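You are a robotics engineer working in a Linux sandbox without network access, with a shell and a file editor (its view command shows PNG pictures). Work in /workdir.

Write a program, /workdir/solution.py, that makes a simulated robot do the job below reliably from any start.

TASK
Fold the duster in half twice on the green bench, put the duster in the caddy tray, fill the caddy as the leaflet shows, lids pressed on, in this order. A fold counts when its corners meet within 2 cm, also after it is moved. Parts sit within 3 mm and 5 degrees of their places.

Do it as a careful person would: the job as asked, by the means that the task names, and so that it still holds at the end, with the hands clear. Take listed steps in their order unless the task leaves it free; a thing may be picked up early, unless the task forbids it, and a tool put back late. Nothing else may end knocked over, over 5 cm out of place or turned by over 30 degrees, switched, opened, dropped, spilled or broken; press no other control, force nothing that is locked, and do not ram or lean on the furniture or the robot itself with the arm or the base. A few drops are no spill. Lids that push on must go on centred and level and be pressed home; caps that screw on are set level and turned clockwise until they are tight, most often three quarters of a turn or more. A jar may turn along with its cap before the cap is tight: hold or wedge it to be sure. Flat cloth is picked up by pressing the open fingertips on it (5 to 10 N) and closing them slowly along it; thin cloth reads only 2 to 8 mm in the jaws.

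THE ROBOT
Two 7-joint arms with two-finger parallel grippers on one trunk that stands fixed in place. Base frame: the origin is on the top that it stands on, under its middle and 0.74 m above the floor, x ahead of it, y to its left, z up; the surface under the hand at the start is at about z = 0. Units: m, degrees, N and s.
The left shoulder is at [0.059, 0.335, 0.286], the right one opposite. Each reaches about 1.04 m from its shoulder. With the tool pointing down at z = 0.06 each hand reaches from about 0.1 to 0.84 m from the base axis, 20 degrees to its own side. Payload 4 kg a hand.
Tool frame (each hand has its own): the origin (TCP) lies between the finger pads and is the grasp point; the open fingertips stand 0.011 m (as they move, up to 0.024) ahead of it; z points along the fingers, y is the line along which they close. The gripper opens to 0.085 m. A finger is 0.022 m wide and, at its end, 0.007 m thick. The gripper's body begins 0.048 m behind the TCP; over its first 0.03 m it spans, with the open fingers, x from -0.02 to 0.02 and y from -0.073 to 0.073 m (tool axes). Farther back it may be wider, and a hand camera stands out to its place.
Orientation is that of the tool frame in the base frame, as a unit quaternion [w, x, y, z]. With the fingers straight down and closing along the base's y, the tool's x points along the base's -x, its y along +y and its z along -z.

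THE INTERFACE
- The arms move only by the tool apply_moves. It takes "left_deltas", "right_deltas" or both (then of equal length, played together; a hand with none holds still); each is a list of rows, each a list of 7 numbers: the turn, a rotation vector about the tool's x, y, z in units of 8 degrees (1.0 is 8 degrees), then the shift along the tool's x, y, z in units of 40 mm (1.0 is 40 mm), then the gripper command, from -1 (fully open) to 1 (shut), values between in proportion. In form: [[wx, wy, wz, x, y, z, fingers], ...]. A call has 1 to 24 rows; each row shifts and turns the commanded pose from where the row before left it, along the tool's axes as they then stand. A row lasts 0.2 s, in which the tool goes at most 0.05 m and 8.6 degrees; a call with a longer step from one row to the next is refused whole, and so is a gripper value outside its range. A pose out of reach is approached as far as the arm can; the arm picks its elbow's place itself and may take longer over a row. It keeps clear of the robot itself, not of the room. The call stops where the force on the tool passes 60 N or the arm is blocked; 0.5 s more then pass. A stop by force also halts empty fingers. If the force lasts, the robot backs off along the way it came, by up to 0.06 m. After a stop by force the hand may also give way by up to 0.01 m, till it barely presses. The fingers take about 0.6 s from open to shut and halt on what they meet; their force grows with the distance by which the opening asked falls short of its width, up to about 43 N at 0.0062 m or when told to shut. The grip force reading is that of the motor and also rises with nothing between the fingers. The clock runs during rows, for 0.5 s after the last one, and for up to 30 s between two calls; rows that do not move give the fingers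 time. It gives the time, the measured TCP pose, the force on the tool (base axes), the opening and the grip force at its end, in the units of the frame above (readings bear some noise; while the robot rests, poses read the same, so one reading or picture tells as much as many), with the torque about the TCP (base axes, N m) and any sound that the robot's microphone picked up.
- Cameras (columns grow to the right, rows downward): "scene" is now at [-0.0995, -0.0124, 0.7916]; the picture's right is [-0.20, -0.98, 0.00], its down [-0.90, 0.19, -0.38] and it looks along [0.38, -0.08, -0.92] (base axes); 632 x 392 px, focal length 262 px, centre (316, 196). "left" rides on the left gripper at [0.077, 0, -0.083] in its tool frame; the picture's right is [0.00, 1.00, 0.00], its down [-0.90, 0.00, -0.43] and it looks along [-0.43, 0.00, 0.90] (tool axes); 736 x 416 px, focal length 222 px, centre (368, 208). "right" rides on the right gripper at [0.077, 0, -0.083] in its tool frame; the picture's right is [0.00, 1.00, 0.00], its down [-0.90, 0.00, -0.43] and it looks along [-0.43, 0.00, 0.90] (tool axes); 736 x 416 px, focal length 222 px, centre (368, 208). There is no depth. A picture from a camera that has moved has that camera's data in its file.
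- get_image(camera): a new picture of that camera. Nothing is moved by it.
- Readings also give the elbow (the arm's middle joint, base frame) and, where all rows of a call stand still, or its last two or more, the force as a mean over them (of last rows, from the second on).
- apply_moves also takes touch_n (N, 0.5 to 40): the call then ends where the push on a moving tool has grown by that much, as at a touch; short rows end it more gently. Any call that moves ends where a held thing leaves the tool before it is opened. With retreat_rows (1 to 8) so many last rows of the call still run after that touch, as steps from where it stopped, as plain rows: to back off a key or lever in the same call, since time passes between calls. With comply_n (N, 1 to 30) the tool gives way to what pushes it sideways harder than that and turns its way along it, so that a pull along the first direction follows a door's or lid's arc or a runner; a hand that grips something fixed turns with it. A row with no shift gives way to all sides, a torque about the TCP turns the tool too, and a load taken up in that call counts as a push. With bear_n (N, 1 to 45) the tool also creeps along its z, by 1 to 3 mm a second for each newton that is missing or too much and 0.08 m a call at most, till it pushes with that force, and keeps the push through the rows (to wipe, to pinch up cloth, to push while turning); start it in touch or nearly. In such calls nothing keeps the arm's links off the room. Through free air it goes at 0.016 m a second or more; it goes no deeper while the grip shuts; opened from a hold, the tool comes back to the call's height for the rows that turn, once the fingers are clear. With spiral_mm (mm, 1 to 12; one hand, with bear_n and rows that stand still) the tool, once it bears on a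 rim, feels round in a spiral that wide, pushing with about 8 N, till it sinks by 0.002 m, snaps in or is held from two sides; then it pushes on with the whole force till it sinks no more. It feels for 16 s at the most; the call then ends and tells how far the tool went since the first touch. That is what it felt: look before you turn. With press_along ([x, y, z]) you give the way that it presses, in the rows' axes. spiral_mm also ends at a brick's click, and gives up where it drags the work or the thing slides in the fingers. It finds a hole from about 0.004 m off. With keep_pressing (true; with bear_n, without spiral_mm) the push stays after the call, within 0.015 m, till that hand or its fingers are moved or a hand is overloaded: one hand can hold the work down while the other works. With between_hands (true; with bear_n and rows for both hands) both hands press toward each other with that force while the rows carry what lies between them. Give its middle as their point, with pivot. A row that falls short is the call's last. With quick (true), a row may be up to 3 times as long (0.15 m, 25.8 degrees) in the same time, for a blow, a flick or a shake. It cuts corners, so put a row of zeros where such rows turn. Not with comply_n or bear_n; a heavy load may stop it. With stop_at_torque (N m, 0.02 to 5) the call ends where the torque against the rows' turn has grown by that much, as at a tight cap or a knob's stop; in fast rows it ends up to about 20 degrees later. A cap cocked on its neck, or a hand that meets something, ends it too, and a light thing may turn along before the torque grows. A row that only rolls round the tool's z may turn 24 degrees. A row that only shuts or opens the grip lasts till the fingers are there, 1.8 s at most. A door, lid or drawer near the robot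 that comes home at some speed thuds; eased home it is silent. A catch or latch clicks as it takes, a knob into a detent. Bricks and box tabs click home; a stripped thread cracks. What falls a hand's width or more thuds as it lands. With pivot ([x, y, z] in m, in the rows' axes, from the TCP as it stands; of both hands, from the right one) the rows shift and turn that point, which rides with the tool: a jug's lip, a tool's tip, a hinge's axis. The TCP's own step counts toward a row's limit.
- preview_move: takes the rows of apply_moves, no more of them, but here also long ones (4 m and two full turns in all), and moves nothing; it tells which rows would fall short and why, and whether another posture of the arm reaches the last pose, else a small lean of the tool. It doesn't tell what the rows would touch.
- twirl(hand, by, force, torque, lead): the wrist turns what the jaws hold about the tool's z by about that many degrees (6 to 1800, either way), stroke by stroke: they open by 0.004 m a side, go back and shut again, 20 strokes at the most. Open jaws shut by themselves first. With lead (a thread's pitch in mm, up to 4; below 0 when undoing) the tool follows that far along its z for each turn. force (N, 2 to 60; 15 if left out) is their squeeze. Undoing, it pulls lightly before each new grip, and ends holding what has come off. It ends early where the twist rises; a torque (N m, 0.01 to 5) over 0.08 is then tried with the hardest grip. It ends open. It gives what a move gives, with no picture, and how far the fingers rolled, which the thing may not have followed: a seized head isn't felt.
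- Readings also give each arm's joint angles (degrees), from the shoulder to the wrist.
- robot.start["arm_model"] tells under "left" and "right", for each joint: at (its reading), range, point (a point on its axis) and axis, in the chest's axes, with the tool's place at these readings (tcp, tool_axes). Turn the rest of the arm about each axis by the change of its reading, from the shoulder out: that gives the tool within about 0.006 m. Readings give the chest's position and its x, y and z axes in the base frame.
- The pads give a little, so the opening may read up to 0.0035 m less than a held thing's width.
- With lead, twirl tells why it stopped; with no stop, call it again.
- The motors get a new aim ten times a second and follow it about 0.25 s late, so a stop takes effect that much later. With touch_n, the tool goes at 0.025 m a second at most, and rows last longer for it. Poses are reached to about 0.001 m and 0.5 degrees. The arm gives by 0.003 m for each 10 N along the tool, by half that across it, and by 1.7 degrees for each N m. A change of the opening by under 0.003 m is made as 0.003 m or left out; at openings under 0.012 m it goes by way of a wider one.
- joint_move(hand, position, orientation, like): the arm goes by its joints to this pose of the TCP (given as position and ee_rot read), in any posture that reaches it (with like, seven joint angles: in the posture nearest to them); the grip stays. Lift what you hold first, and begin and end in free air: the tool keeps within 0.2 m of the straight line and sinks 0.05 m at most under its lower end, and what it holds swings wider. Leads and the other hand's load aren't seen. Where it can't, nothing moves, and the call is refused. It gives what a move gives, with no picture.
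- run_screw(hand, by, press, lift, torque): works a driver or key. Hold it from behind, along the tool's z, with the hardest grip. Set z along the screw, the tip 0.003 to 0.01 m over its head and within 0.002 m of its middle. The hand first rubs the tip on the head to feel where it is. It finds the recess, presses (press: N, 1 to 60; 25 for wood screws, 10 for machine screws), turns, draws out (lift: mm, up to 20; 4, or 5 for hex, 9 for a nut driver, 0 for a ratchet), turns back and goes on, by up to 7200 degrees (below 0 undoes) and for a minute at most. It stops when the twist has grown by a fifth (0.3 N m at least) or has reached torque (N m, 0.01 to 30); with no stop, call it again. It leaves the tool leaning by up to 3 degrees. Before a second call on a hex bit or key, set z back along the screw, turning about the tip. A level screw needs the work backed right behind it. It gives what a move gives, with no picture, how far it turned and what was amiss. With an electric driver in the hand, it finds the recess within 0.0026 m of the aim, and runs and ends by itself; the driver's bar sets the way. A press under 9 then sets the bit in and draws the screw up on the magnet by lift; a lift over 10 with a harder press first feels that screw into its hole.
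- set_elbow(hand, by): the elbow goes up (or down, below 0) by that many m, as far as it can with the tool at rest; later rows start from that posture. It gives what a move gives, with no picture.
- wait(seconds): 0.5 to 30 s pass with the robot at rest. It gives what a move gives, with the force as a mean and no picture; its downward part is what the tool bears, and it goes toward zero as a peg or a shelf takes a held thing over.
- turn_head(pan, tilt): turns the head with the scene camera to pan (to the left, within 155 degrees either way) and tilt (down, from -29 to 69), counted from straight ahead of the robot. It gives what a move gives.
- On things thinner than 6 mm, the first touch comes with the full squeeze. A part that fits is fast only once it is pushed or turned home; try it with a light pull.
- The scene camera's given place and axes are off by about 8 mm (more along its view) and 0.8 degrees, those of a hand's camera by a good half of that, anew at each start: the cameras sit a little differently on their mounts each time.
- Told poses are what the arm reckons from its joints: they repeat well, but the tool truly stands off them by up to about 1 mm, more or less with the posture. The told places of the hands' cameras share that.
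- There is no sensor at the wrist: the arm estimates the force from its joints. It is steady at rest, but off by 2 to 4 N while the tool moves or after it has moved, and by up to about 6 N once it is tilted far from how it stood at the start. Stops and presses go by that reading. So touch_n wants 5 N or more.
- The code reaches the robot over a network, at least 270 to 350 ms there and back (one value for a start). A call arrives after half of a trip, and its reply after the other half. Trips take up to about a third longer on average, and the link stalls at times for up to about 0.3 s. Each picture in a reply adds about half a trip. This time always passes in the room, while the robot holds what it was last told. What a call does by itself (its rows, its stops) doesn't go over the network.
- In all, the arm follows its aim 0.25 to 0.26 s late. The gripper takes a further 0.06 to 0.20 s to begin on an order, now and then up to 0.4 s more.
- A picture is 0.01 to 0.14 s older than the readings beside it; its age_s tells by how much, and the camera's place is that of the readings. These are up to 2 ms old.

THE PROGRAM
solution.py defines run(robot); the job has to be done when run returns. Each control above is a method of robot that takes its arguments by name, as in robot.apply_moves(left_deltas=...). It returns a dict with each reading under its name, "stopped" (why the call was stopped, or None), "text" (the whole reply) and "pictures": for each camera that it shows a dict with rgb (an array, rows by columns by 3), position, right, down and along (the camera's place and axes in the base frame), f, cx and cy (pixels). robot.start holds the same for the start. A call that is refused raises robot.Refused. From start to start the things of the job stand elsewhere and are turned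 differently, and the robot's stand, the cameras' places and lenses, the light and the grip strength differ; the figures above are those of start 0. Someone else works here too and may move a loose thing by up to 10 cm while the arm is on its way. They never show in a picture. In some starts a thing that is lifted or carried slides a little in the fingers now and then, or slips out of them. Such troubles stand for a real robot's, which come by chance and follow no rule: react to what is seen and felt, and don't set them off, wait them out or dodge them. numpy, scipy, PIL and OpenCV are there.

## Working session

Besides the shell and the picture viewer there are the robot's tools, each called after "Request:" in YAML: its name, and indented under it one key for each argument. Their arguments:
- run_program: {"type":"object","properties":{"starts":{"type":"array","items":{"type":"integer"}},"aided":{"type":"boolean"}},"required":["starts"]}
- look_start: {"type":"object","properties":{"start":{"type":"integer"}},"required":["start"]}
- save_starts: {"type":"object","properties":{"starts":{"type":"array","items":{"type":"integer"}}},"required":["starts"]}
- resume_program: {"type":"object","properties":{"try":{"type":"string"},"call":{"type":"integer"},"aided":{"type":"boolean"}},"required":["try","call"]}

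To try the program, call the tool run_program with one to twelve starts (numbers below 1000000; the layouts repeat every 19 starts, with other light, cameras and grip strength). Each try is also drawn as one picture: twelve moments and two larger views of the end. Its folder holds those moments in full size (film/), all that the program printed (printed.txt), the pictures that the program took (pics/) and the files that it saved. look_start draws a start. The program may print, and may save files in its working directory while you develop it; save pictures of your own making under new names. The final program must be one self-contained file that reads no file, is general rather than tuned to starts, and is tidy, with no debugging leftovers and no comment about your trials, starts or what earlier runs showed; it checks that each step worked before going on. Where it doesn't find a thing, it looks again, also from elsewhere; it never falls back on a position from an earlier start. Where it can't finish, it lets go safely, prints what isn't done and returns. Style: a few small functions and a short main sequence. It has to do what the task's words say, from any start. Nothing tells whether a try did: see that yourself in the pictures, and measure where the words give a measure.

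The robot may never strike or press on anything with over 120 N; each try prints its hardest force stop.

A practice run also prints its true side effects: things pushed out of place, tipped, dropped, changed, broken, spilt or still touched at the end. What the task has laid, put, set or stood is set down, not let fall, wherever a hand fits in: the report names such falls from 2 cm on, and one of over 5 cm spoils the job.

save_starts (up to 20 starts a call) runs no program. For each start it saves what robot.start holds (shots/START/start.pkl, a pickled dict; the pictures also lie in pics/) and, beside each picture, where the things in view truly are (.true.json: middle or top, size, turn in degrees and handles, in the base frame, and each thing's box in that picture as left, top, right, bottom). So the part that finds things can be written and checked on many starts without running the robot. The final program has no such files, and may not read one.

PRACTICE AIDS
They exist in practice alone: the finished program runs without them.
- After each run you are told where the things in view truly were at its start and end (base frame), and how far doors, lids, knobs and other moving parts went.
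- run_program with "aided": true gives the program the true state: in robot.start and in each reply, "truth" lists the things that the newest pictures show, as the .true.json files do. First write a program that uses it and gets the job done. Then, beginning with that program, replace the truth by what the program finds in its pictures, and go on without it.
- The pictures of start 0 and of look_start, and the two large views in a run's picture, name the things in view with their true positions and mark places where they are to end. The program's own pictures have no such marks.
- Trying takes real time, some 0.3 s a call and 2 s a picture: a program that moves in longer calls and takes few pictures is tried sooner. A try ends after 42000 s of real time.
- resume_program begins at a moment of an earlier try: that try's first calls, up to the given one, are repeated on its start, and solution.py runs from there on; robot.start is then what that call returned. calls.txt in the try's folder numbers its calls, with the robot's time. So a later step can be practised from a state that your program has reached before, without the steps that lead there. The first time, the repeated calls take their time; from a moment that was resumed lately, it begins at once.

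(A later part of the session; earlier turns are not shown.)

View /workdir/v/a.png

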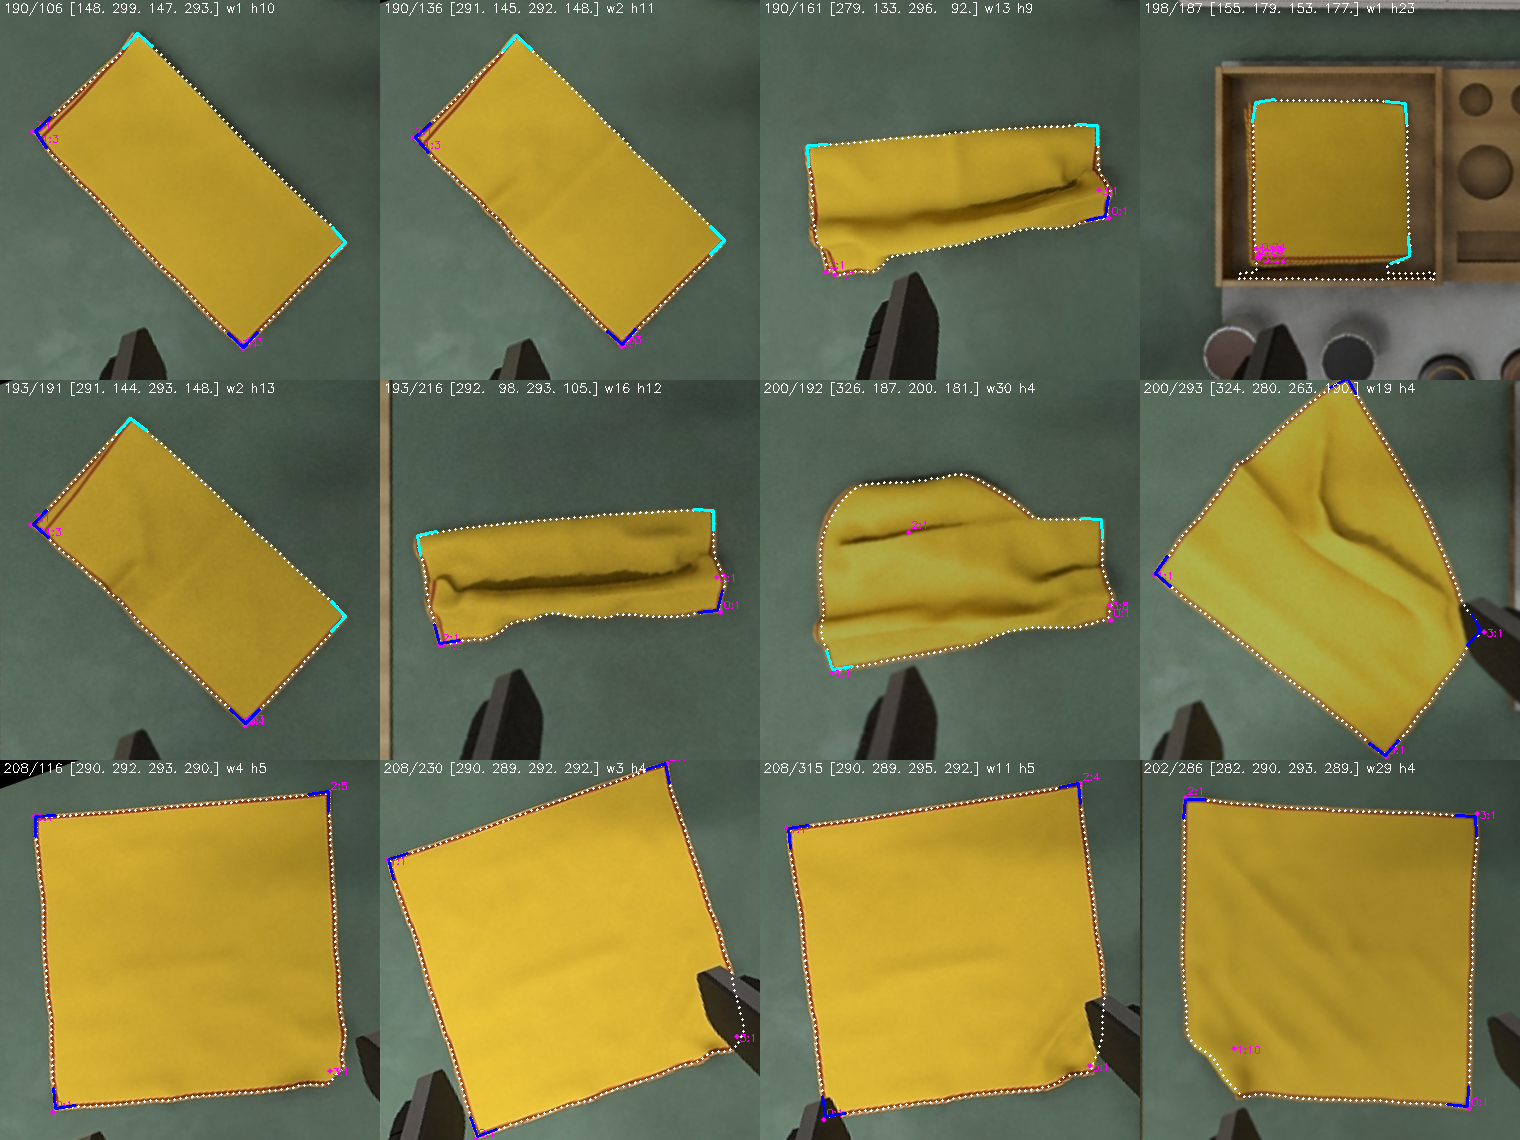

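```bash
cd /workdir && cat > dev/t_skew.py <<'EOF'
import sys,re,glob,numpy as np; sys.path.insert(0,'/workdir/dev')
from rec import calls
N=np.linalg.norm
for run in sorted(sum([glob.glob(f'/workdir/runs/{x}_start*') for x in sys.argv[1:]],[])):
    L=open(run+'/log.txt').read(); m=re.search(r'VIEW (\d+) t \d+ L 2',L)
    if not m: continue
    C=calls(run); n=int(m[1])
    def cor(n):
        for k in range(n,0,-1):
            t=[x for x in (C[k][2].get('truth') or []) if x['name']=='duster'] if C[k][2].get('cams') else []
            if t: return np.array(t[0]['own_corners'])*1000
    c=cor(n); before=L[:m.start()]
    if c is None: continue
    u,v=np.array([1,1,0])/2**.5,np.array([-1,1,0])/2**.5
    o=np.argsort(c@u); near,far=o[:2],o[2:]
    # top layer: the edge (adjacent indices) that lies higher
    pairs=[(a,b) for a in near for b in far if (a-b)%2]
    if len(pairs)!=2: continue
    top,bot=sorted(pairs,key=lambda p:-c[list(p),2].sum())
    d=c[list(top)]-c[list(bot)]
    pin=re.findall(r'pinched \d+ .*?(\[\[.*\]\])',before)
    P=np.array(eval(pin[-1]),float); e=P[top[1]]-P[top[0]]
    V=re.findall(r'VIEW .*',before)[-1]
    mid=(P[list(top)]+P[list(bot)])/2
    print(run.split('/')[-1].replace('_start','/'),'top',top,'along',(d@u).round().astype(int),'across',(d@v).round().astype(int),'edge',round(np.degrees(np.arctan2(e[1],e[0]))),'topside',(P[list(top)].mean(0)-P.mean(0))[:2].round(), re.findall(r'leans (.*)',before)[-1],re.search(r'open \S+',V)[0])
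EOF
python3 dev/t_skew.py 079 071 063 062 061 060 2>&1 | cut -c1-170
```

```text
063/115 top (np.int64(0), np.int64(1)) along [-11  -8] across [4 3] edge 79 topside [-128.   18.] [-2, 3] open 0.98
063/130 top (np.int64(3), np.int64(0)) along [5 6] across [-4  4] edge 99 topside [-128.  -14.] [-3, -1] open 0.99
063/134 top (np.int64(0), np.int64(1)) along [-5 -6] across [4 1] edge 82 topside [-129.   14.] [-3, 3] open 1.0
063/145 top (np.int64(3), np.int64(0)) along [6 8] across [-1  5] edge 84 topside [-128.   18.] [-3, 3] open 0.99
063/151 top (np.int64(3), np.int64(0)) along [0 1] across [7 4] edge 65 topside [-116.   56.] [-3, 3] open 1.0
063/164 top (np.int64(0), np.int64(1)) along [-6 -5] across [3 4] edge 77 topside [-128.   27.] [-3, 3] open 1.0
063/170 top (np.int64(3), np.int64(2)) along [4 2] across [4 4] edge 86 topside [-129.   10.] [-3, 3] open 1.0
063/183 top (np.int64(3), np.int64(0)) along [4 4] across [1 6] edge 84 topside [-127.   18.] [-3, 3] open 0.99
071/0 top (np.int64(0), np.int64(1)) along [-6 -6] across [ 1 -3] edge 84 topside [-130.    7.] [-6, 7] open 0.99
071/10 top (np.int64(0), np.int64(1)) along [-6 -6] across [ 2 -4] edge 84 topside [-130.    8.] [-3, 5] open 0.99
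071/11 top (np.int64(0), np.int64(1)) along [-6 -4] across [4 1] edge 79 topside [-128.   22.] [-1, 3] open 0.99
071/13 top (np.int64(0), np.int64(1)) along [-4 -4] across [3 1] edge 84 topside [-131.   11.] [-3, -2] open 1.0
071/14 top (np.int64(0), np.int64(1)) along [-9 -9] across [4 2] edge 82 topside [-130.   12.] [-3, 3] open 0.98
071/2 top (np.int64(0), np.int64(1)) along [-7 -6] across [ 3 -3] edge 83 topside [-130.    9.] [-3, 3] open 0.99
071/4 top (np.int64(0), np.int64(1)) along [-2 -1] across [ 2 -1] edge 99 topside [-130.  -24.] [19, 3] open 0.99
071/5 top (np.int64(0), np.int64(1)) along [-6  1] across [3 1] edge 102 topside [-128.  -27.] [13, 3] open 0.99
071/6 top (np.int64(0), np.int64(1)) along [-6 -7] across [ 2 -3] edge 85 topside [-130.    4.] [-3, 3] open 0.99
071/7 top (np.int64(0), np.int64(1)) along [-6 -3] across [4 1] edge 97 topside [-130.  -19.] [-3, 0] open 1.0
071/8 top (np.int64(0), np.int64(1)) along [-5 -5] across [5 2] edge 106 topside [-125.  -41.] [-3, 3] open 0.99
071/9 top (np.int64(0), np.int64(1)) along [-4 -4] across [-6  1] edge 91 topside [-129.   -2.] [-1, 3] open 0.98
079/190 top (np.int64(0), np.int64(1)) along [-7 -9] across [ 1 -1] edge 83 topside [-129.    8.] [-4, 7] open 0.99
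079/191 top (np.int64(3), np.int64(0)) along [7 8] across [0 2] edge 91 topside [-130.    3.] [0, 5] open 1.0
079/192 top (np.int64(0), np.int64(1)) along [-7 -6] across [ 3 -1] edge 84 topside [-130.    7.] [-3, 3] open 0.99
079/193 top (np.int64(0), np.int64(1)) along [-7 -7] across [ 6 -4] edge 81 topside [-130.    7.] [-1, 3] open 0.96
079/195 top (np.int64(0), np.int64(1)) along [-4 -6] across [1 1] edge 93 topside [-129.  -10.] [-3, 2] open 0.99
079/197 top (np.int64(0), np.int64(1)) along [-3  2] across [3 6] edge 99 topside [-128.  -20.] [-3, 8] open 1.0
079/198 top (np.int64(0), np.int64(1)) along [-5 -6] across [ 1 -5] edge 86 topside [-130.    2.] [-3, 3] open 0.98
079/200 top (np.int64(0), np.int64(1)) along [-4 -4] across [ 4 -1] edge 80 topside [-129.   19.] [-3, -3] open 1.0
079/203 top (np.int64(0), np.int64(1)) along [-2 -3] across [2 0] edge 84 topside [-130.   10.] [-3, -2] open 0.99
079/206 top (np.int64(3), np.int64(0)) along [3 4] across [-3  3] edge 84 topside [-128.   18.] [-3, 5] open 1.0
```

```bash
cd /workdir && for e in 22 23 24 25 26; do echo "=== $e"; head -c 2600 dev/exp$e.py; done; cat dev/exp_res.py; for r in runs/06[4-9]_* runs/070_* runs/07[2-5]_*; do echo $r $(grep -h "ACT" $r/log.txt | cut -c9-60 | tr '\n' ' ') $(grep -h -o "GAP [0-9]*" $r/log.txt | tail -1); done
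```

```text
=== 22
import os
S=int(os.getcwd().split('start')[1]); VAR=(S//19)%3
EX={'n':0,'v':0}
def peel(rig,view,p,point,goal,tilt,high):
    way=unit(level(goal-p)); out=heading(point); end=35
    def held(q,h,a,t): return {"left":(level(q,h),a+270 if tilt else a+180,0,-t)}
    z=p[2]
    if tilt:
        zz=z-0.004
        pre=[held(p+0.03*out,zz+0.04,point,tilt),held(p+0.004*out,zz,point,tilt),held(p-0.016*out,zz,point,tilt)]; op=0.035
    else:
        pre=[held(p-0.012*out,z+0.05,point,0),held(p-0.012*out,z+0.02,point,0),held(p-0.012*out,z-0.008,point,0)]; op=0.04
    path=[held(p+0.0*out,z+0.04,point,tilt),held(p+0.04*way,high,(point+end)/2,tilt*.8),held(p+0.1*way,high,end,tilt*.7),held(goal-0.04*way,0.025,end,tilt*.7),held(goal,0.01,end,tilt*.7)]
    M=holding(rig,pre+path); log('  z axes',[mm(m['left'][:3,2]) for m in (M[2],M[-1])])
    off=stepped(M[-1],0.012*heading(end),0.02*heading(end)+0.02*Z,0.06*Z+0.02*heading(end))
    rig.jaws({"left":op}); rig.travel("left",*[m['left'] for m in M+off])
    rig.glide({"left":[m['left'] for m in M[1:3]]},0.04)
    cnote(rig,'at',['left'])
    rig.jaws({"left":0},6); cnote(rig,'shut',['left'])
    carry(rig,M[3:6],0.08); cnote(rig,'up',['left']); rig.robot.get_image(camera='scene')
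    carry(rig,M[6:],0.08); cnote(rig,'laid',['left'])
    release(rig,off)
    return (view.middle+goal)/2
_draw_out=draw_out
def draw_out(rig,view):
    EX['n']+=1
    C,t=tc(rig)
    if EX['n']==1 and C[2,2]>.007:
        log('ACT P'+str(VAR))
        return peel(rig,view,C[2],{1:-61,12:-55,16:-70,18:-92}[S%19],beside(rig,.66,.58),(40,40,0)[VAR],(.09,.24,.09)[VAR])
    return _draw_out(rig,view)
_overview=overview
def overview(*a,**k):
    EX['v']+=1
    if EX['v']>14: raise SystemExit
    return _overview(*a,**k)
def stow(rig,view): raise SystemExit
_run=run
def run(robot):
    with suppress(SystemExit): _run(robot)
=== 23
_peel=peel
def peel(rig,corner):
    if which(rig) not in (1,12,16,18): log('FALSE PEEL'); raise SystemExit
    return _peel(rig,corner)
_drag=drag_along
def drag_along(rig,*a):
    if which(rig) not in (1,12,16,18): raise SystemExit
    return _drag(rig,*a)
=== 24
import fcntl
def pop():
    with open('/workdir/dev/queue.txt','r+') as f:
        fcntl.flock(f,fcntl.LOCK_EX); L=f.read().splitlines(); f.seek(0); f.truncate(); f.write('\n'.join(L[1:])+'\n')
    return L[0].split()
def tuck(rig,view,k):
    """outline point of the fold nearest to true corner k, and outward normal"""
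    C,t=tc(rig); normals,hem=view.rim
    bare=ndimage.binary_opening(~hem,np.ones(15)); i=np.argmin(norm(view.outline-C[k])+9*~bare)
    near=bare&(norm(view.outline-view.outline[i])<.03)
    out=unit(normals[near].sum(axis=0)); p=view.outline[near].mean(axis=0); p=p+out*((view.outline[near]-p)@out).max()
    log('  tuck',k,mm(p),round(bearing(out)),'depth',mm((p-C[k])@out)); return level(p),out
def yaw_across(out): return (bearing(out)-35)%180+125
def roll(rig,view,p,out,force=8,n=2):
    yaw=yaw_across(out); up=lambda q,z: upright(rig,[level(q,z)],[yaw])
    come_down(rig,view,up(p-.012*out,.001),[up(p-.08*out,.001)],0)
    for i in range(int(n)):
        q=p-(.012+.014*i)*out
        if i: rig.glide({'left':[shifted(rig.tool('left'),.012*Z),up(q,.016)['left'],up(q,.006)['left']]},.05)
        rig.play({"left": [[0] * 6 + [1]] * 6}, bear_n=force)
        rig.glide({"left": [up(q-.03*out,.001)['left']]}, 0.03, bear_n=force)
        cnote(rig,'rolled',['left'])
    rig.glide({"left": [shifted(rig.tool("left"), 0.07 * Z)]}, 0.08)
def turn_out(rig,view,p,out,inset=30,high=50,back=70,across=0,ret=0,zret=8,tilt=0):
    yaw=yaw_across(turn(Z,90*across)@out); q=p-inset/1000*out; b=back/1000
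    def up(q,z,t=0): return holding(rig,[{'left':(level(q,z),yaw,t*out@heading(yaw),t*out@heading(yaw+90))}])[0]
    moves=[up(q,high/1000,tilt),up(q-.4*b*out,.55*high/1000,tilt),up(q-b*out,zret/1000,tilt)]
    more=[up(q+(ret/1000-b)*out,zret/1000,tilt),up(q+(ret/1000-b-.005)*out,.005)] if ret else []
    pinch(rig,view,up(q,0),moves+more)
    rel=lambda tag: log('    ',tag,mm([(tc(rig)[0][EX['k']]-tips_of(rig,['left'])[0])@out,tc(rig)[0][EX['k']][2]])) if rig.robot.get_image(camera='left') else 0
    carry(rig,moves[:1],.05); rel('up'); carry(rig,moves[1:],.05); rel('down')
    if more: carry(rig,more,.05); rel('back')
    rub(rig,['left'],.045,on_top(rig,['left'],4))
    with suppress(Slipped): rig.glide({'left':[shifted(rig.tool('left'),.02*Z)]},.05)
    rig.glide({'left':[raised(rig.tool('left'),.085)]},.08)
EX={}
def cnote(*a): pass
@guarded
def run(robot):
    src,k,name,*args=pop(); rig,m=resumed(robot,src); EX['k']=int(k); log('ACT',name+','.join(args))
    view=overview(rig,m); vnote(rig,view)
    globals()[name](rig,view,*tuck(rig,view,int(k)),*ma=== 25
import fcntl
def pop():
    with open('/workdir/dev/queue.txt','r+') as f:
        fcntl.flock(f,fcntl.LOCK_EX); L=f.read().splitlines(); f.seek(0); f.truncate(); f.write('\n'.join(L[1:])+'\n')
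    return L[0].split()
EX=dict(up=30,back=3,lo=40,ro=45,rf=7,lf=5,stop=0,inl=25,inr=12,wait=40)
def pins(rig,tag,grips):
    rig.robot.get_image(camera='left'); C,t=tc(rig); a,b=(apply(grips[h],Z*fingertip(0)) for h in HANDS); v=unit(level(a-b)); u=np.cross(v,Z)
    log('    #',tag,rig.robot.n,[rig.width(h) for h in HANDS],'u',mm((C-a)@u),'v',mm((C-a)@v),'z',mm(C[:,2]))
def take_both_layers(rig, grips):
    def move(hand, height): rig.glide({hand: [shifted(grips[hand], height/1000 * Z)]}, 0.05)
    pins(rig,'start',grips)
    if EX.get('both'):
        rig.jaws({'left':EX['lo']/1000,'right':EX['ro']/1000})
        if 'pre' in EX:
            move('left',40); f=on_top(rig,['right'],EX['rf']); rub(rig,['right'],EX['pre']/1000,f)
            if 're' in EX: move('right',30); move('right',3); rub(rig,['right'],EX['re']/1000,f)
            pins(rig,'right',grips); move('left',5)
        rows={h:np.c_[np.zeros((16,6)),np.pad(np.linspace(rig.command(h),1,12),(3,1),'edge')] for h in HANDS}; rig.opening.update(dict.fromkeys(HANDS,0))
        with suppress(Slipped): rig.play(rows,bear_n=EX['lf'])
        rig.play(dict.fromkeys(HANDS, [[0] * 6 + [1]])); pins(rig,'left',grips)
        if rig.width('left')<.0028: raise SystemExit
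        return
    rig.jaws({'right':EX['ro']/1000}); shut_on(rig,['right'],on_top(rig,['right'],EX['rf']))
    rig.jaws({'left':EX['lo']/1000}); move('right',EX['up'])
    if EX['back']!=EX['up']: move('right',EX['back'])
    move('left',5)
    if EX.get('steps'):
        f=on_top(rig,['left'],EX['lf']); rig.play({'left':[[0]*6+[rig.command('left')]]*4},bear_n=f); pins(rig,'left',grips)
        for o in (.031,.022,.013): rub(rig,['left'],o,f); pins(rig,'left',grips)
    shut_on(rig,['left'],on_top(rig,['left'],EX['lf'])); pins(rig,'left',grips)
    move('left',15); pins(rig,'lifted',grips)
    if EX['stop']: raise SystemExit
@guarded
def run(robot):
    src,*args=pop(); rig,m=resumed(robot,src); log('ACT',','.join(args)); EX.update({a.split('=')[0]:float(a.split('=')[1]) for a in args})
    view=overview(rig,m); vnote(rig,view)
    view=overview(rig,fold_again(rig,view)); vnote(rig,view)

def fold_again(rig, view):
    ends = (view.quad + np.roll(view.quad, -1, axis=0))[np.argsort(view.size)[2:]] / 2
    ends, end = ends[np.argsort(ends @ view.folds().sum(axis=0))], beside(rig, (rig.room.board[0, 3] + 0.39) / 2, 0.31)
    grips, up, down, off = halvi=== 26
import fcntl
def pop():
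    with open('/workdir/dev/queue.txt','r+') as f:
        fcntl.flock(f,fcntl.LOCK_EX); L=f.read().splitlines(); f.seek(0); f.truncate(); f.write('\n'.join(L[1:])+'\n')
    return L[0].split()
EX.update(lead=3,inl=17,lf=7,bias=2)
_take=take_both_layers
def take_both_layers(rig,grips):
    lead=int(EX['lead']); start=rig.command('left'); rig.opening.update(dict.fromkeys(HANDS,0)); ramp=np.linspace(start,1,10)
    rows={h:np.c_[np.zeros((14+lead,6)),np.pad(ramp,pad,'edge')] for h,pad in (('left',(3+lead,1)),('right',(3,1+lead)))}
    with suppress(Slipped): rig.play(rows,bear_n=EX['lf'])
    rig.play(dict.fromkeys(HANDS, [[0] * 6 + [1]])); w=[rig.width(h) for h in HANDS]
    cnote(rig,'pinched',HANDS)
    rig.glide({h:[shifted(grips[h],.015*Z)] for h in HANDS},.05); log('ACT W'+mm(np.r_[w,[rig.width(h) for h in HANDS]]*10))
    if rig.width('left')<.0029 or rig.width('right')<.0022:
        log('ACT redo'); rig.glide({h:[shifted(grips[h],.003*Z)] for h in HANDS},.05); rub(rig,HANDS,.045,7)
        rig.glide({h:[shifted(grips[h],z*Z)] for h,z in zip(HANDS,(.04,.006))},.05); _take(rig,grips)
_halving=halving
def halving(rig,tips,end,angle): return _halving(rig,tips+EX['bias']/1000*heading(bearing(tips[0]-tips[1])+90),end,angle)
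def fold_again(rig, view):
    ends = (view.quad + np.roll(view.quad, -1, axis=0))[np.argsort(view.size)[2:]] / 2
    ends, end = ends[np.argsort(ends @ view.folds().sum(axis=0))], beside(rig, (rig.room.board[0, 3] + 0.39) / 2, 0.31)
    grips, up, down, off = halving(rig, ends + np.outer([-EX['inl']/1000, .012], unit(ends[0] - ends[1])), end, 88)
    come_down(rig, view, grips, up + down + off, 0.045)
    take_both_layers(rig, grips)
    lay(rig, up, down, off)
    EX['n']=max(EX['n'],18)
    return end + 0.06 * heading(170)
_run2=run
def run(robot):
    args=pop(); log('ACT',','.join(args)); EX.update({a.split('=')[0]:float(a.split('=')[1]) for a in args}); EX['n']=8
    _run2(robot)
import os,re,glob
def resumed(robot,src):
    """rig for a resumed try"""
    st0=pickle.load(open(f'/workdir/runs/{src}/calls.pkl','rb'))[2]; robot.start.update(arm_model=st0['arm_model'])
    rig=Rig(Spy(robot)); rig.robot.get_image(camera='scene')
    c=level(true_things(rig,'care caddy')[0]['centre']); L=true_things(rig,'caddy leaflet')[0]['centre'][1]-c[1]; rig.room=Room(pose(c),pose(c),(L-.225,L+.225))
    text=open(f'/workdir/runs/{src}/log.txt').read()
    for h in HANDS:
        v=np.array(eval(re.search(r'calibrate '+h+r' (\[.*?\])',text)[1]))/1000
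        shot=rig.robot.get_image(camera=h)['pictures'][h]
        rig.mount[h]=pose(apply(rig.tool(h),CAMERA)-shot['position']),nudge(v[3:])
    rig.robot.get_image(camera='left')
    return rig,level(true_things(rig,'duster')[0]['centre'])
def guarded(f):
    def run(robot):
        try: f(robot)
        except SystemExit: pass
        except Exception:
            import traceback; log('CRASH',traceback.format_exc())
    return run
runs/064_start183 ACT up=30,back=3 GAP 28
runs/065_start183 ACT up=30,back=30 GAP 57
runs/066_start183 ACT up=18,back=18 GAP 24
runs/067_start183 ACT up=18,back=18,steps=1,stop=1 GAP
runs/068_start183 ACT inl=13 GAP
runs/069_start183 ACT both=1,inl=15,lf=7 GAP
runs/070_start183 ACT inl=18,lo=30,ro=36 GAP
runs/072_start10 ACT both=1,lo=66,ro=66,lf=7,inl=20 GAP
runs/073_start10 ACT both=1,pre=22,lf=6,inl=20 GAP
runs/074_start10 ACT both=1,pre=0,re=30,lf=6,inl=20 GAP
runs/075_start10 ACT up=30 GAP
```

```bash
cd /workdir && for r in 064 065 066 067; do grep -hE "#|ACT" runs/${r}_start183/log.txt | cut -c9-140; done; ls runs/067_start183/pics | tail -20; python3 - <<'EOF'
import cv2,glob,numpy as np
f=sorted(glob.glob('/workdir/runs/067_start183/pics/*left.png'))[-8:]
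ims=[cv2.resize(cv2.imread(x)[130:400,190:550],None,fx=1.05,fy=1.05) for x in f]
cv2.imwrite('/workdir/v/a.png',np.vstack([np.hstack(ims[:4]),np.hstack(ims[4:])]))
EOF
```

```text
ACT up=30,back=3
    # start 20 [0.0455, 0.0447] u [150,145,-152,-147] v [27,21,19,21] z [2,1,1,3]
    # right 24 [0.0455, 0.0035] u [150,145,-151,-146] v [18,15,11,12] z [2,1,1,3]
    # up 27 [0.0409, 0.0035] u [148,143,-151,-145] v [14,12,10,12] z [3,1,1,3]
    # back 29 [0.0409, 0.0035] u [148,143,-151,-145] v [15,12,10,12] z [2,1,1,3]
    # left 33 [0.0035, 0.0035] u [133,133,-128,-109] v [29,23,28,32] z [3,1,1,4]
    # lifted 35 [0.0035, 0.0035] u [133,132,-128,-110] v [29,23,28,32] z [3,1,1,4]
ACT up=30,back=30
    # start 20 [0.0455, 0.0447] u [151,146,-151,-146] v [27,20,19,21] z [2,1,1,3]
    # right 24 [0.0455, 0.0035] u [151,145,-150,-146] v [18,15,11,13] z [2,1,1,3]
    # up 27 [0.0409, 0.0035] u [147,143,-150,-145] v [15,12,10,11] z [3,1,1,3]
    # left 31 [0.0043, 0.0035] u [124,132,-129,-116] v [28,18,21,23] z [2,1,1,4]
    # lifted 33 [0.0043, 0.0035] u [123,132,-129,-115] v [30,19,21,23] z [2,1,1,5]
ACT up=18,back=18
    # start 20 [0.0455, 0.0447] u [150,146,-151,-146] v [27,20,19,21] z [2,1,1,3]
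    # right 24 [0.0455, 0.0032] u [151,146,-150,-144] v [16,13,9,10] z [2,1,1,4]
    # up 27 [0.0409, 0.0032] u [151,146,-151,-145] v [15,13,11,12] z [3,1,1,3]
    # left 31 [0.0035, 0.0032] u [133,130,-132,-109] v [28,25,23,28] z [3,1,1,3]
    # lifted 33 [0.0035, 0.0032] u [133,130,-132,-110] v [28,25,22,28] z [3,1,1,4]
ACT up=18,back=18,steps=1,stop=1
    # start 20 [0.0455, 0.0447] u [151,146,-151,-146] v [27,20,19,21] z [2,1,1,3]
    # right 24 [0.0455, 0.0035] u [151,146,-150,-145] v [17,15,11,12] z [2,1,1,3]
    # up 27 [0.0403, 0.0035] u [149,144,-151,-146] v [13,11,14,15] z [3,1,1,3]
    # left 30 [0.0409, 0.0035] u [149,144,-152,-146] v [13,11,13,15] z [3,1,1,3]
    # left 32 [0.0313, 0.0035] u [144,140,-149,-142] v [17,13,16,18] z [3,1,1,3]
    # left 34 [0.0212, 0.0035] u [137,139,-143,-136] v [22,14,19,20] z [2,1,1,3]
    # left 36 [0.0116, 0.0035] u [134,139,-135,-128] v [25,14,24,25] z [2,1,1,3]
    # left 39 [0.0043, 0.0035] u [130,134,-130,-123] v [26,15,28,28] z [2,1,1,3]
    # lifted 41 [0.0032, 0.0035] u [133,136,-126,-117] v [24,14,30,31] z [2,1,1,4]
202_left.json
202_left.png
206_left.json
206_left.png
211_left.json
211_left.png
214_left.json
214_left.png
217_left.json
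217_left.png
219_left.json
219_left.png
221_left.json
221_left.png
223_left.json
223_left.png
227_left.json
227_left.png
229_left.json
229_left.png
```

View /workdir/v/a.png

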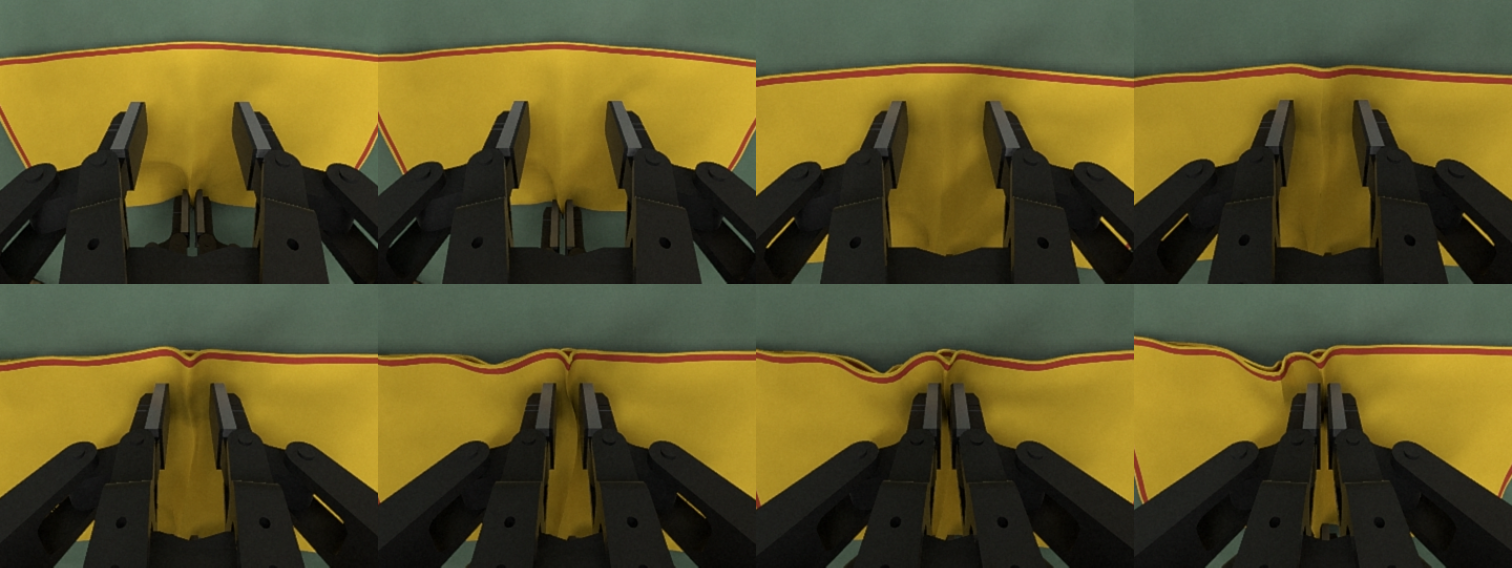

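```bash
cd /workdir && sed -n '170,181p' runs/079_start193/calls.txt | cut -c1-150; sed -n '146,155p' runs/079_start206/calls.txt | cut -c1-120
cat > dev/exp30.py <<'EOF'
import fcntl
def pop():
    with open('/workdir/dev/queue.txt','r+') as f:
        fcntl.flock(f,fcntl.LOCK_EX); L=f.read().splitlines(); f.seek(0); f.truncate(); f.write('\n'.join(L[1:])+'\n')
    return L[0].split()
EX=dict(s=0,i=0,yaw=0,o=40,f=5,roll=0,lean=0,end=0,rz=0,inw=0)
def pins(rig,tag,a):
    rig.robot.get_image(camera='left'); C,t=tc(rig); u=heading(45); v=heading(135)
    log('    #',tag,[rig.width(h) for h in HANDS],'u',mm((C-a)@u),'v',mm((C-a)@v),'z',mm(C[:,2]),'tip',mm((tips_of(rig)[0]-a)@np.array([u,v,Z]).T))
@guarded
def run(robot):
    src,*args=pop(); st0=pickle.load(open(f'/workdir/runs/{src}/calls.pkl','rb'))[2]; robot.start.update(arm_model=st0['arm_model'])
    rig=Rig(Spy(robot)); log('ACT',','.join(args)); EX.update({a.split('=')[0]:float(a.split('=')[1]) for a in args})
    rig.opening.update(left=.04,right=0); g=shifted(rig.tool('left'),-.045*Z); a=apply(g,Z*fingertip(0)); u=heading(45); v=heading(135)
    pins(rig,'start',a)
    g=shifted(about(a,spun(EX['yaw'])@spun(EX['roll'],v)@spun(EX['lean'],u))@g,(EX['s']*u-EX['i']*v)/1000)
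    if EX['o']!=40: rig.jaws({'left':EX['o']/1000})
    if EX['rz']: rig.glide({'right':[shifted(rig.tool('right'),EX['rz']/1000*Z)]},.05)
    rig.glide({'left':[shifted(g,.02*Z),shifted(g,.005*Z)]},.05)
    shut_on(rig,['left'],on_top(rig,['left'],EX['f']),{'left':shifted(g,(EX['end']*u-EX['inw']*v)/1000+.003*Z)} if EX['end'] or EX['inw'] else None)
    rig.glide({'left':[shifted(rig.tool('left'),.012*Z)]},.05); pins(rig,'lifted',a)
EOF
bash dev/build.sh dev/notes.py dev/exp_res.py dev/exp30.py
cat > dev/queue.txt <<'EOF'
079_start193 s=0
079_start193 s=-5
079_start193 s=5
079_start193 yaw=15
079_start193 yaw=-15
079_start193 i=-8
079_start193 i=10
079_start193 o=32
EOF
```

```text
170 361.0 s apply_moves
171 365.5 s apply_moves
172 366.5 s apply_moves
173 367.8 s apply_moves
174 369.5 s apply_moves
175 371.2 s apply_moves
176 373.2 s apply_moves
177 380.7 s apply_moves
178 381.8 s apply_moves
179 383.1 s apply_moves
180 383.5 s get_image
181 384.1 s get_image
146 309.8 s apply_moves
147 310.9 s apply_moves
148 312.1 s apply_moves
149 313.7 s apply_moves
150 315.2 s apply_moves
151 317.3 s apply_moves
152 322.3 s apply_moves
153 323.3 s apply_moves
154 324.6 s apply_moves
155 325.0 s get_image
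DUPLICATES ['run']
```

Request:
resume_program:
  try: "079_start193"
  call: 175
  aided: true

```text
start 193: the program ran to its end; ended at 385 s after 6 calls; force stops 0; side effects: duster is still touched; picture: runs/080_start193/film.png
truly, at the start (base frame, m): duster middle [0.337, 0.361, 0.019], its own corners [[0.265, 0.293, 0.001], [0.25, 0.381, 0.011], [0.421, 0.374, 0.001], [0.403, 0.288, 0.001]], 23% lying open; green bench top [0.325, -0.135, 0.0], turned 90.0 degrees; caddy tray top [0.365, -0.078, 0.018], turned 90.0 degrees; small oil bottle middle [0.47, -0.489, 0.015], turned 2.0 degrees; small cream bottle middle [0.443, -0.368, 0.053], turned 72.0 degrees; polish tin middle [0.2, -0.01, 0.026], turned -90.0 degrees; polish tin middle [0.171, -0.096, 0.026], turned 12.0 degrees; shine brush middle [0.178, -0.351, 0.028], turned -77.0 degrees; polish knob middle [0.381, -0.396, 0.035], turned -117.0 degrees; polish lid middle [0.2, -0.267, 0.017], turned 90.0 degrees; polish lid middle [0.166, -0.17, 0.017], turned 173.0 degrees; caddy leaflet middle [0.616, -0.127, 0.133], turned -89.0 degrees; care caddy middle [0.365, -0.157, 0.026], turned -90.0 degrees; caddy board middle [0.315, -0.205, 0.006], turned -90.0 degrees
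truly, at the end (base frame, m): duster middle [0.378, 0.284, 0.003], its own corners [[0.236, 0.237, 0.003], [0.411, 0.419, 0.003], [0.415, 0.43, 0.001], [0.241, 0.237, 0.001]], 47% lying open; green bench top [0.325, -0.135, 0.0], turned 90.0 degrees; caddy tray top [0.365, -0.078, 0.018], turned 90.0 degrees; small oil bottle middle [0.47, -0.489, 0.015], turned 2.0 degrees; small cleaner bottle middle [0.212, -0.481, 0.015], turned 0.0 degrees; small cream bottle middle [0.443, -0.368, 0.053], turned 72.0 degrees; polish tin middle [0.2, -0.01, 0.026], turned -90.0 degrees; polish tin middle [0.171, -0.096, 0.026], turned 12.0 degrees; shine brush middle [0.178, -0.351, 0.028], turned -77.0 degrees; polish lid middle [0.2, -0.267, 0.017], turned 90.0 degrees; polish lid middle [0.166, -0.17, 0.017], turned 173.0 degrees; leather coin purse middle [0.355, 0.546, 0.008], turned -4.0 degrees; brown mailer right inner wall middle [0.227, 0.642, 0.002], turned to 0.0 degrees (shut 90.0, open 0.0); brown mailer right wall top middle [0.227, 0.681, 0.002], turned to 0.0 degrees (shut 90.0, open 0.0); caddy leaflet middle [0.616, -0.127, 0.133], turned -89.0 degrees; care caddy middle [0.365, -0.157, 0.026], turned -90.0 degrees
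truly, parts that move: brown mailer right inner wall turns from 90 (shut) to 0 (open) degrees: 0 at the start, 0 to 0 on the way, 0 at the end; brown mailer right wall top turns from 90 (shut) to 0 (open) degrees: 0 at the start, 0 to 0 on the way, 0 at the end; brown mailer right back ear turns from 90 (shut) to 0 (open) degrees: 0 at the start, 0 to 0 on the way, 0 at the end
```

Request:
resume_program:
  try: "079_start193"
  call: 175
  aided: true

```text
start 193: the program ran to its end; ended at 381 s after 6 calls; force stops 0; side effects: duster is still touched; picture: runs/081_start193/film.png
truly, at the start (base frame, m): duster middle [0.337, 0.361, 0.019], its own corners [[0.265, 0.293, 0.001], [0.25, 0.381, 0.011], [0.421, 0.374, 0.001], [0.403, 0.288, 0.001]], 23% lying open; green bench top [0.325, -0.135, 0.0], turned 90.0 degrees; caddy tray top [0.365, -0.078, 0.018], turned 90.0 degrees; small oil bottle middle [0.47, -0.489, 0.015], turned 2.0 degrees; small cream bottle middle [0.443, -0.368, 0.053], turned 72.0 degrees; polish tin middle [0.2, -0.01, 0.026], turned -90.0 degrees; polish tin middle [0.171, -0.096, 0.026], turned 12.0 degrees; shine brush middle [0.178, -0.351, 0.028], turned -77.0 degrees; polish knob middle [0.381, -0.396, 0.035], turned -117.0 degrees; polish lid middle [0.2, -0.267, 0.017], turned 90.0 degrees; polish lid middle [0.166, -0.17, 0.017], turned 173.0 degrees; caddy leaflet middle [0.616, -0.127, 0.133], turned -89.0 degrees; care caddy middle [0.365, -0.157, 0.026], turned -90.0 degrees; caddy board middle [0.315, -0.205, 0.006], turned -90.0 degrees
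truly, at the end (base frame, m): duster middle [0.381, 0.282, 0.003], its own corners [[0.237, 0.236, 0.003], [0.423, 0.42, 0.002], [0.438, 0.431, 0.001], [0.241, 0.223, 0.001]], 48% lying open; green bench top [0.325, -0.135, 0.0], turned 90.0 degrees; caddy tray top [0.365, -0.078, 0.018], turned 90.0 degrees; small oil bottle middle [0.47, -0.489, 0.015], turned 2.0 degrees; small cleaner bottle middle [0.212, -0.481, 0.015], turned 0.0 degrees; small cream bottle middle [0.443, -0.368, 0.053], turned 72.0 degrees; polish tin middle [0.2, -0.01, 0.026], turned -90.0 degrees; polish tin middle [0.171, -0.096, 0.026], turned 12.0 degrees; shine brush middle [0.178, -0.351, 0.028], turned -77.0 degrees; polish lid middle [0.2, -0.267, 0.017], turned 90.0 degrees; polish lid middle [0.166, -0.17, 0.017], turned 173.0 degrees; leather coin purse middle [0.355, 0.546, 0.008], turned -4.0 degrees; brown mailer right inner wall middle [0.227, 0.642, 0.002], turned to 0.0 degrees (shut 90.0, open 0.0); brown mailer right wall top middle [0.227, 0.681, 0.002], turned to 0.0 degrees (shut 90.0, open 0.0); caddy leaflet middle [0.616, -0.127, 0.133], turned -89.0 degrees; care caddy middle [0.365, -0.157, 0.026], turned -90.0 degrees
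truly, parts that move: brown mailer right inner wall turns from 90 (shut) to 0 (open) degrees: 0 at the start, 0 to 0 on the way, 0 at the end; brown mailer right wall top turns from 90 (shut) to 0 (open) degrees: 0 at the start, 0 to 0 on the way, 0 at the end; brown mailer right back ear turns from 90 (shut) to 0 (open) degrees: 0 at the start, 0 to 0 on the way, 0 at the end; brown mailer right outer wall turns from 90 (shut) to 0 (open) degrees: -0 at the start, -0 to -0 on the way, -0 at the end
```

Request:
resume_program:
  try: "079_start193"
  call: 175
  aided: true

```text
start 193: the program ran to its end; ended at 385 s after 6 calls; force stops 0; side effects: duster is still touched; picture: runs/082_start193/film.png
truly, at the start (base frame, m): duster middle [0.337, 0.361, 0.019], its own corners [[0.265, 0.293, 0.001], [0.25, 0.381, 0.011], [0.421, 0.374, 0.001], [0.403, 0.288, 0.001]], 23% lying open; green bench top [0.325, -0.135, 0.0], turned 90.0 degrees; caddy tray top [0.365, -0.078, 0.018], turned 90.0 degrees; small oil bottle middle [0.47, -0.489, 0.015], turned 2.0 degrees; small cream bottle middle [0.443, -0.368, 0.053], turned 72.0 degrees; polish tin middle [0.2, -0.01, 0.026], turned -90.0 degrees; polish tin middle [0.171, -0.096, 0.026], turned 12.0 degrees; shine brush middle [0.178, -0.351, 0.028], turned -77.0 degrees; polish knob middle [0.381, -0.396, 0.035], turned -117.0 degrees; polish lid middle [0.2, -0.267, 0.017], turned 90.0 degrees; polish lid middle [0.166, -0.17, 0.017], turned 173.0 degrees; caddy leaflet middle [0.616, -0.127, 0.133], turned -89.0 degrees; care caddy middle [0.365, -0.157, 0.026], turned -90.0 degrees; caddy board middle [0.315, -0.205, 0.006], turned -90.0 degrees
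truly, at the end (base frame, m): duster middle [0.38, 0.286, 0.004], its own corners [[0.236, 0.246, 0.003], [0.418, 0.419, 0.003], [0.428, 0.43, 0.001], [0.243, 0.247, 0.001]], 45% lying open; green bench top [0.325, -0.135, 0.0], turned 90.0 degrees; caddy tray top [0.365, -0.078, 0.018], turned 90.0 degrees; small oil bottle middle [0.47, -0.489, 0.015], turned 2.0 degrees; small cleaner bottle middle [0.212, -0.481, 0.015], turned 0.0 degrees; small cream bottle middle [0.443, -0.368, 0.053], turned 72.0 degrees; polish tin middle [0.2, -0.01, 0.026], turned -90.0 degrees; polish tin middle [0.171, -0.096, 0.026], turned 12.0 degrees; shine brush middle [0.178, -0.351, 0.028], turned -77.0 degrees; polish lid middle [0.2, -0.267, 0.017], turned 90.0 degrees; polish lid middle [0.166, -0.17, 0.017], turned 173.0 degrees; leather coin purse middle [0.355, 0.546, 0.008], turned -4.0 degrees; brown mailer right inner wall middle [0.227, 0.642, 0.002], turned to 0.0 degrees (shut 90.0, open 0.0); brown mailer right wall top middle [0.227, 0.681, 0.002], turned to 0.0 degrees (shut 90.0, open 0.0); caddy leaflet middle [0.616, -0.127, 0.133], turned -89.0 degrees; care caddy middle [0.365, -0.157, 0.026], turned -90.0 degrees
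truly, parts that move: brown mailer right inner wall turns from 90 (shut) to 0 (open) degrees: 0 at the start, 0 to 0 on the way, 0 at the end; brown mailer right wall top turns from 90 (shut) to 0 (open) degrees: 0 at the start, 0 to 0 on the way, 0 at the end; brown mailer right back ear turns from 90 (shut) to 0 (open) degrees: 0 at the start, 0 to 0 on the way, 0 at the end; brown mailer right outer wall turns from 90 (shut) to 0 (open) degrees: -0 at the start, -0 to -0 on the way, -0 at the end
```

```bash
cd /workdir; for r in runs/08[0-9]_*; do grep -hE "#|ACT|CRASH|Error" $r/log.txt | cut -c9-160; done
```

```text
ACT s=0
    # start [0.04, 0.0032] u [-150,140,148,-143] v [7,6,9,5] z [3,3,1,1] tip [0,0,45]
    # lifted [0.0058, 0.0032] u [-136,117,127,-132] v [21,26,31,18] z [3,3,1,1] tip [-1,0,14]
ACT s=-5
    # start [0.04, 0.0032] u [-150,140,148,-143] v [7,6,9,5] z [3,3,1,1] tip [0,0,45]
    # lifted [0.0026, 0.0032] u [-136,126,144,-142] v [20,19,16,8] z [3,2,1,1] tip [-5,0,13]
ACT s=5
    # start [0.04, 0.0032] u [-150,140,148,-143] v [7,6,9,5] z [3,3,1,1] tip [0,0,45]
    # lifted [0.0048, 0.0032] u [-129,122,137,-124] v [28,21,22,24] z [3,3,1,1] tip [4,-1,13]
```

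Request:
resume_program:
  try: "079_start193"
  call: 175
  aided: true

```text
start 193: the program ran to its end; ended at 385 s after 6 calls; force stops 0; side effects: duster is still touched; picture: runs/083_start193/film.png
truly, at the start (base frame, m): duster middle [0.337, 0.361, 0.019], its own corners [[0.265, 0.293, 0.001], [0.25, 0.381, 0.011], [0.421, 0.374, 0.001], [0.403, 0.288, 0.001]], 23% lying open; green bench top [0.325, -0.135, 0.0], turned 90.0 degrees; caddy tray top [0.365, -0.078, 0.018], turned 90.0 degrees; small oil bottle middle [0.47, -0.489, 0.015], turned 2.0 degrees; small cream bottle middle [0.443, -0.368, 0.053], turned 72.0 degrees; polish tin middle [0.2, -0.01, 0.026], turned -90.0 degrees; polish tin middle [0.171, -0.096, 0.026], turned 12.0 degrees; shine brush middle [0.178, -0.351, 0.028], turned -77.0 degrees; polish knob middle [0.381, -0.396, 0.035], turned -117.0 degrees; polish lid middle [0.2, -0.267, 0.017], turned 90.0 degrees; polish lid middle [0.166, -0.17, 0.017], turned 173.0 degrees; caddy leaflet middle [0.616, -0.127, 0.133], turned -89.0 degrees; care caddy middle [0.365, -0.157, 0.026], turned -90.0 degrees; caddy board middle [0.315, -0.205, 0.006], turned -90.0 degrees
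truly, at the end (base frame, m): duster middle [0.379, 0.285, 0.004], its own corners [[0.236, 0.242, 0.003], [0.416, 0.419, 0.003], [0.418, 0.427, 0.001], [0.242, 0.241, 0.001]], 45% lying open; green bench top [0.325, -0.135, 0.0], turned 90.0 degrees; caddy tray top [0.365, -0.078, 0.018], turned 90.0 degrees; small oil bottle middle [0.47, -0.489, 0.015], turned 2.0 degrees; small cleaner bottle middle [0.212, -0.481, 0.015], turned 0.0 degrees; small cream bottle middle [0.443, -0.368, 0.053], turned 72.0 degrees; polish tin middle [0.2, -0.01, 0.026], turned -90.0 degrees; polish tin middle [0.171, -0.096, 0.026], turned 12.0 degrees; shine brush middle [0.178, -0.351, 0.028], turned -77.0 degrees; polish lid middle [0.2, -0.267, 0.017], turned 90.0 degrees; polish lid middle [0.166, -0.17, 0.017], turned 173.0 degrees; leather coin purse middle [0.355, 0.546, 0.008], turned -4.0 degrees; brown mailer right inner wall middle [0.227, 0.642, 0.002], turned to 0.0 degrees (shut 90.0, open 0.0); brown mailer right wall top middle [0.227, 0.681, 0.002], turned to 0.0 degrees (shut 90.0, open 0.0); caddy leaflet middle [0.616, -0.127, 0.133], turned -89.0 degrees; care caddy middle [0.365, -0.157, 0.026], turned -90.0 degrees
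truly, parts that move: brown mailer right inner wall turns from 90 (shut) to 0 (open) degrees: 0 at the start, 0 to 0 on the way, 0 at the end; brown mailer right wall top turns from 90 (shut) to 0 (open) degrees: 0 at the start, 0 to 0 on the way, 0 at the end; brown mailer right back ear turns from 90 (shut) to 0 (open) degrees: 0 at the start, 0 to 0 on the way, 0 at the end; brown mailer right outer wall turns from 90 (shut) to 0 (open) degrees: -0 at the start, -0 to -0 on the way, -0 at the end
```

Request:
resume_program:
  try: "079_start193"
  call: 175
  aided: true

```text
start 193: the program ran to its end; ended at 381 s after 6 calls; force stops 0; side effects: duster is still touched; picture: runs/084_start193/film.png
truly, at the start (base frame, m): duster middle [0.337, 0.361, 0.019], its own corners [[0.265, 0.293, 0.001], [0.25, 0.381, 0.011], [0.421, 0.374, 0.001], [0.403, 0.288, 0.001]], 23% lying open; green bench top [0.325, -0.135, 0.0], turned 90.0 degrees; caddy tray top [0.365, -0.078, 0.018], turned 90.0 degrees; small oil bottle middle [0.47, -0.489, 0.015], turned 2.0 degrees; small cream bottle middle [0.443, -0.368, 0.053], turned 72.0 degrees; polish tin middle [0.2, -0.01, 0.026], turned -90.0 degrees; polish tin middle [0.171, -0.096, 0.026], turned 12.0 degrees; shine brush middle [0.178, -0.351, 0.028], turned -77.0 degrees; polish knob middle [0.381, -0.396, 0.035], turned -117.0 degrees; polish lid middle [0.2, -0.267, 0.017], turned 90.0 degrees; polish lid middle [0.166, -0.17, 0.017], turned 173.0 degrees; caddy leaflet middle [0.616, -0.127, 0.133], turned -89.0 degrees; care caddy middle [0.365, -0.157, 0.026], turned -90.0 degrees; caddy board middle [0.315, -0.205, 0.006], turned -90.0 degrees
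truly, at the end (base frame, m): duster middle [0.381, 0.284, 0.004], its own corners [[0.237, 0.243, 0.003], [0.423, 0.419, 0.002], [0.438, 0.43, 0.001], [0.243, 0.241, 0.001]], 46% lying open; green bench top [0.325, -0.135, 0.0], turned 90.0 degrees; caddy tray top [0.365, -0.078, 0.018], turned 90.0 degrees; small oil bottle middle [0.47, -0.489, 0.015], turned 2.0 degrees; small cleaner bottle middle [0.212, -0.481, 0.015], turned 0.0 degrees; small cream bottle middle [0.443, -0.368, 0.053], turned 72.0 degrees; polish tin middle [0.2, -0.01, 0.026], turned -90.0 degrees; polish tin middle [0.171, -0.096, 0.026], turned 12.0 degrees; shine brush middle [0.178, -0.351, 0.028], turned -77.0 degrees; polish lid middle [0.2, -0.267, 0.017], turned 90.0 degrees; polish lid middle [0.166, -0.17, 0.017], turned 173.0 degrees; leather coin purse middle [0.355, 0.546, 0.008], turned -4.0 degrees; brown mailer right inner wall middle [0.227, 0.642, 0.002], turned to 0.0 degrees (shut 90.0, open 0.0); brown mailer right wall top middle [0.227, 0.681, 0.002], turned to 0.0 degrees (shut 90.0, open 0.0); caddy leaflet middle [0.616, -0.127, 0.133], turned -89.0 degrees; care caddy middle [0.365, -0.157, 0.026], turned -90.0 degrees
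truly, parts that move: brown mailer right inner wall turns from 90 (shut) to 0 (open) degrees: 0 at the start, 0 to 0 on the way, 0 at the end; brown mailer right wall top turns from 90 (shut) to 0 (open) degrees: 0 at the start, 0 to 0 on the way, 0 at the end; brown mailer right back ear turns from 90 (shut) to 0 (open) degrees: 0 at the start, 0 to 0 on the way, 0 at the end; brown mailer right outer wall turns from 90 (shut) to 0 (open) degrees: -0 at the start, -0 to -0 on the way, -0 at the end
```

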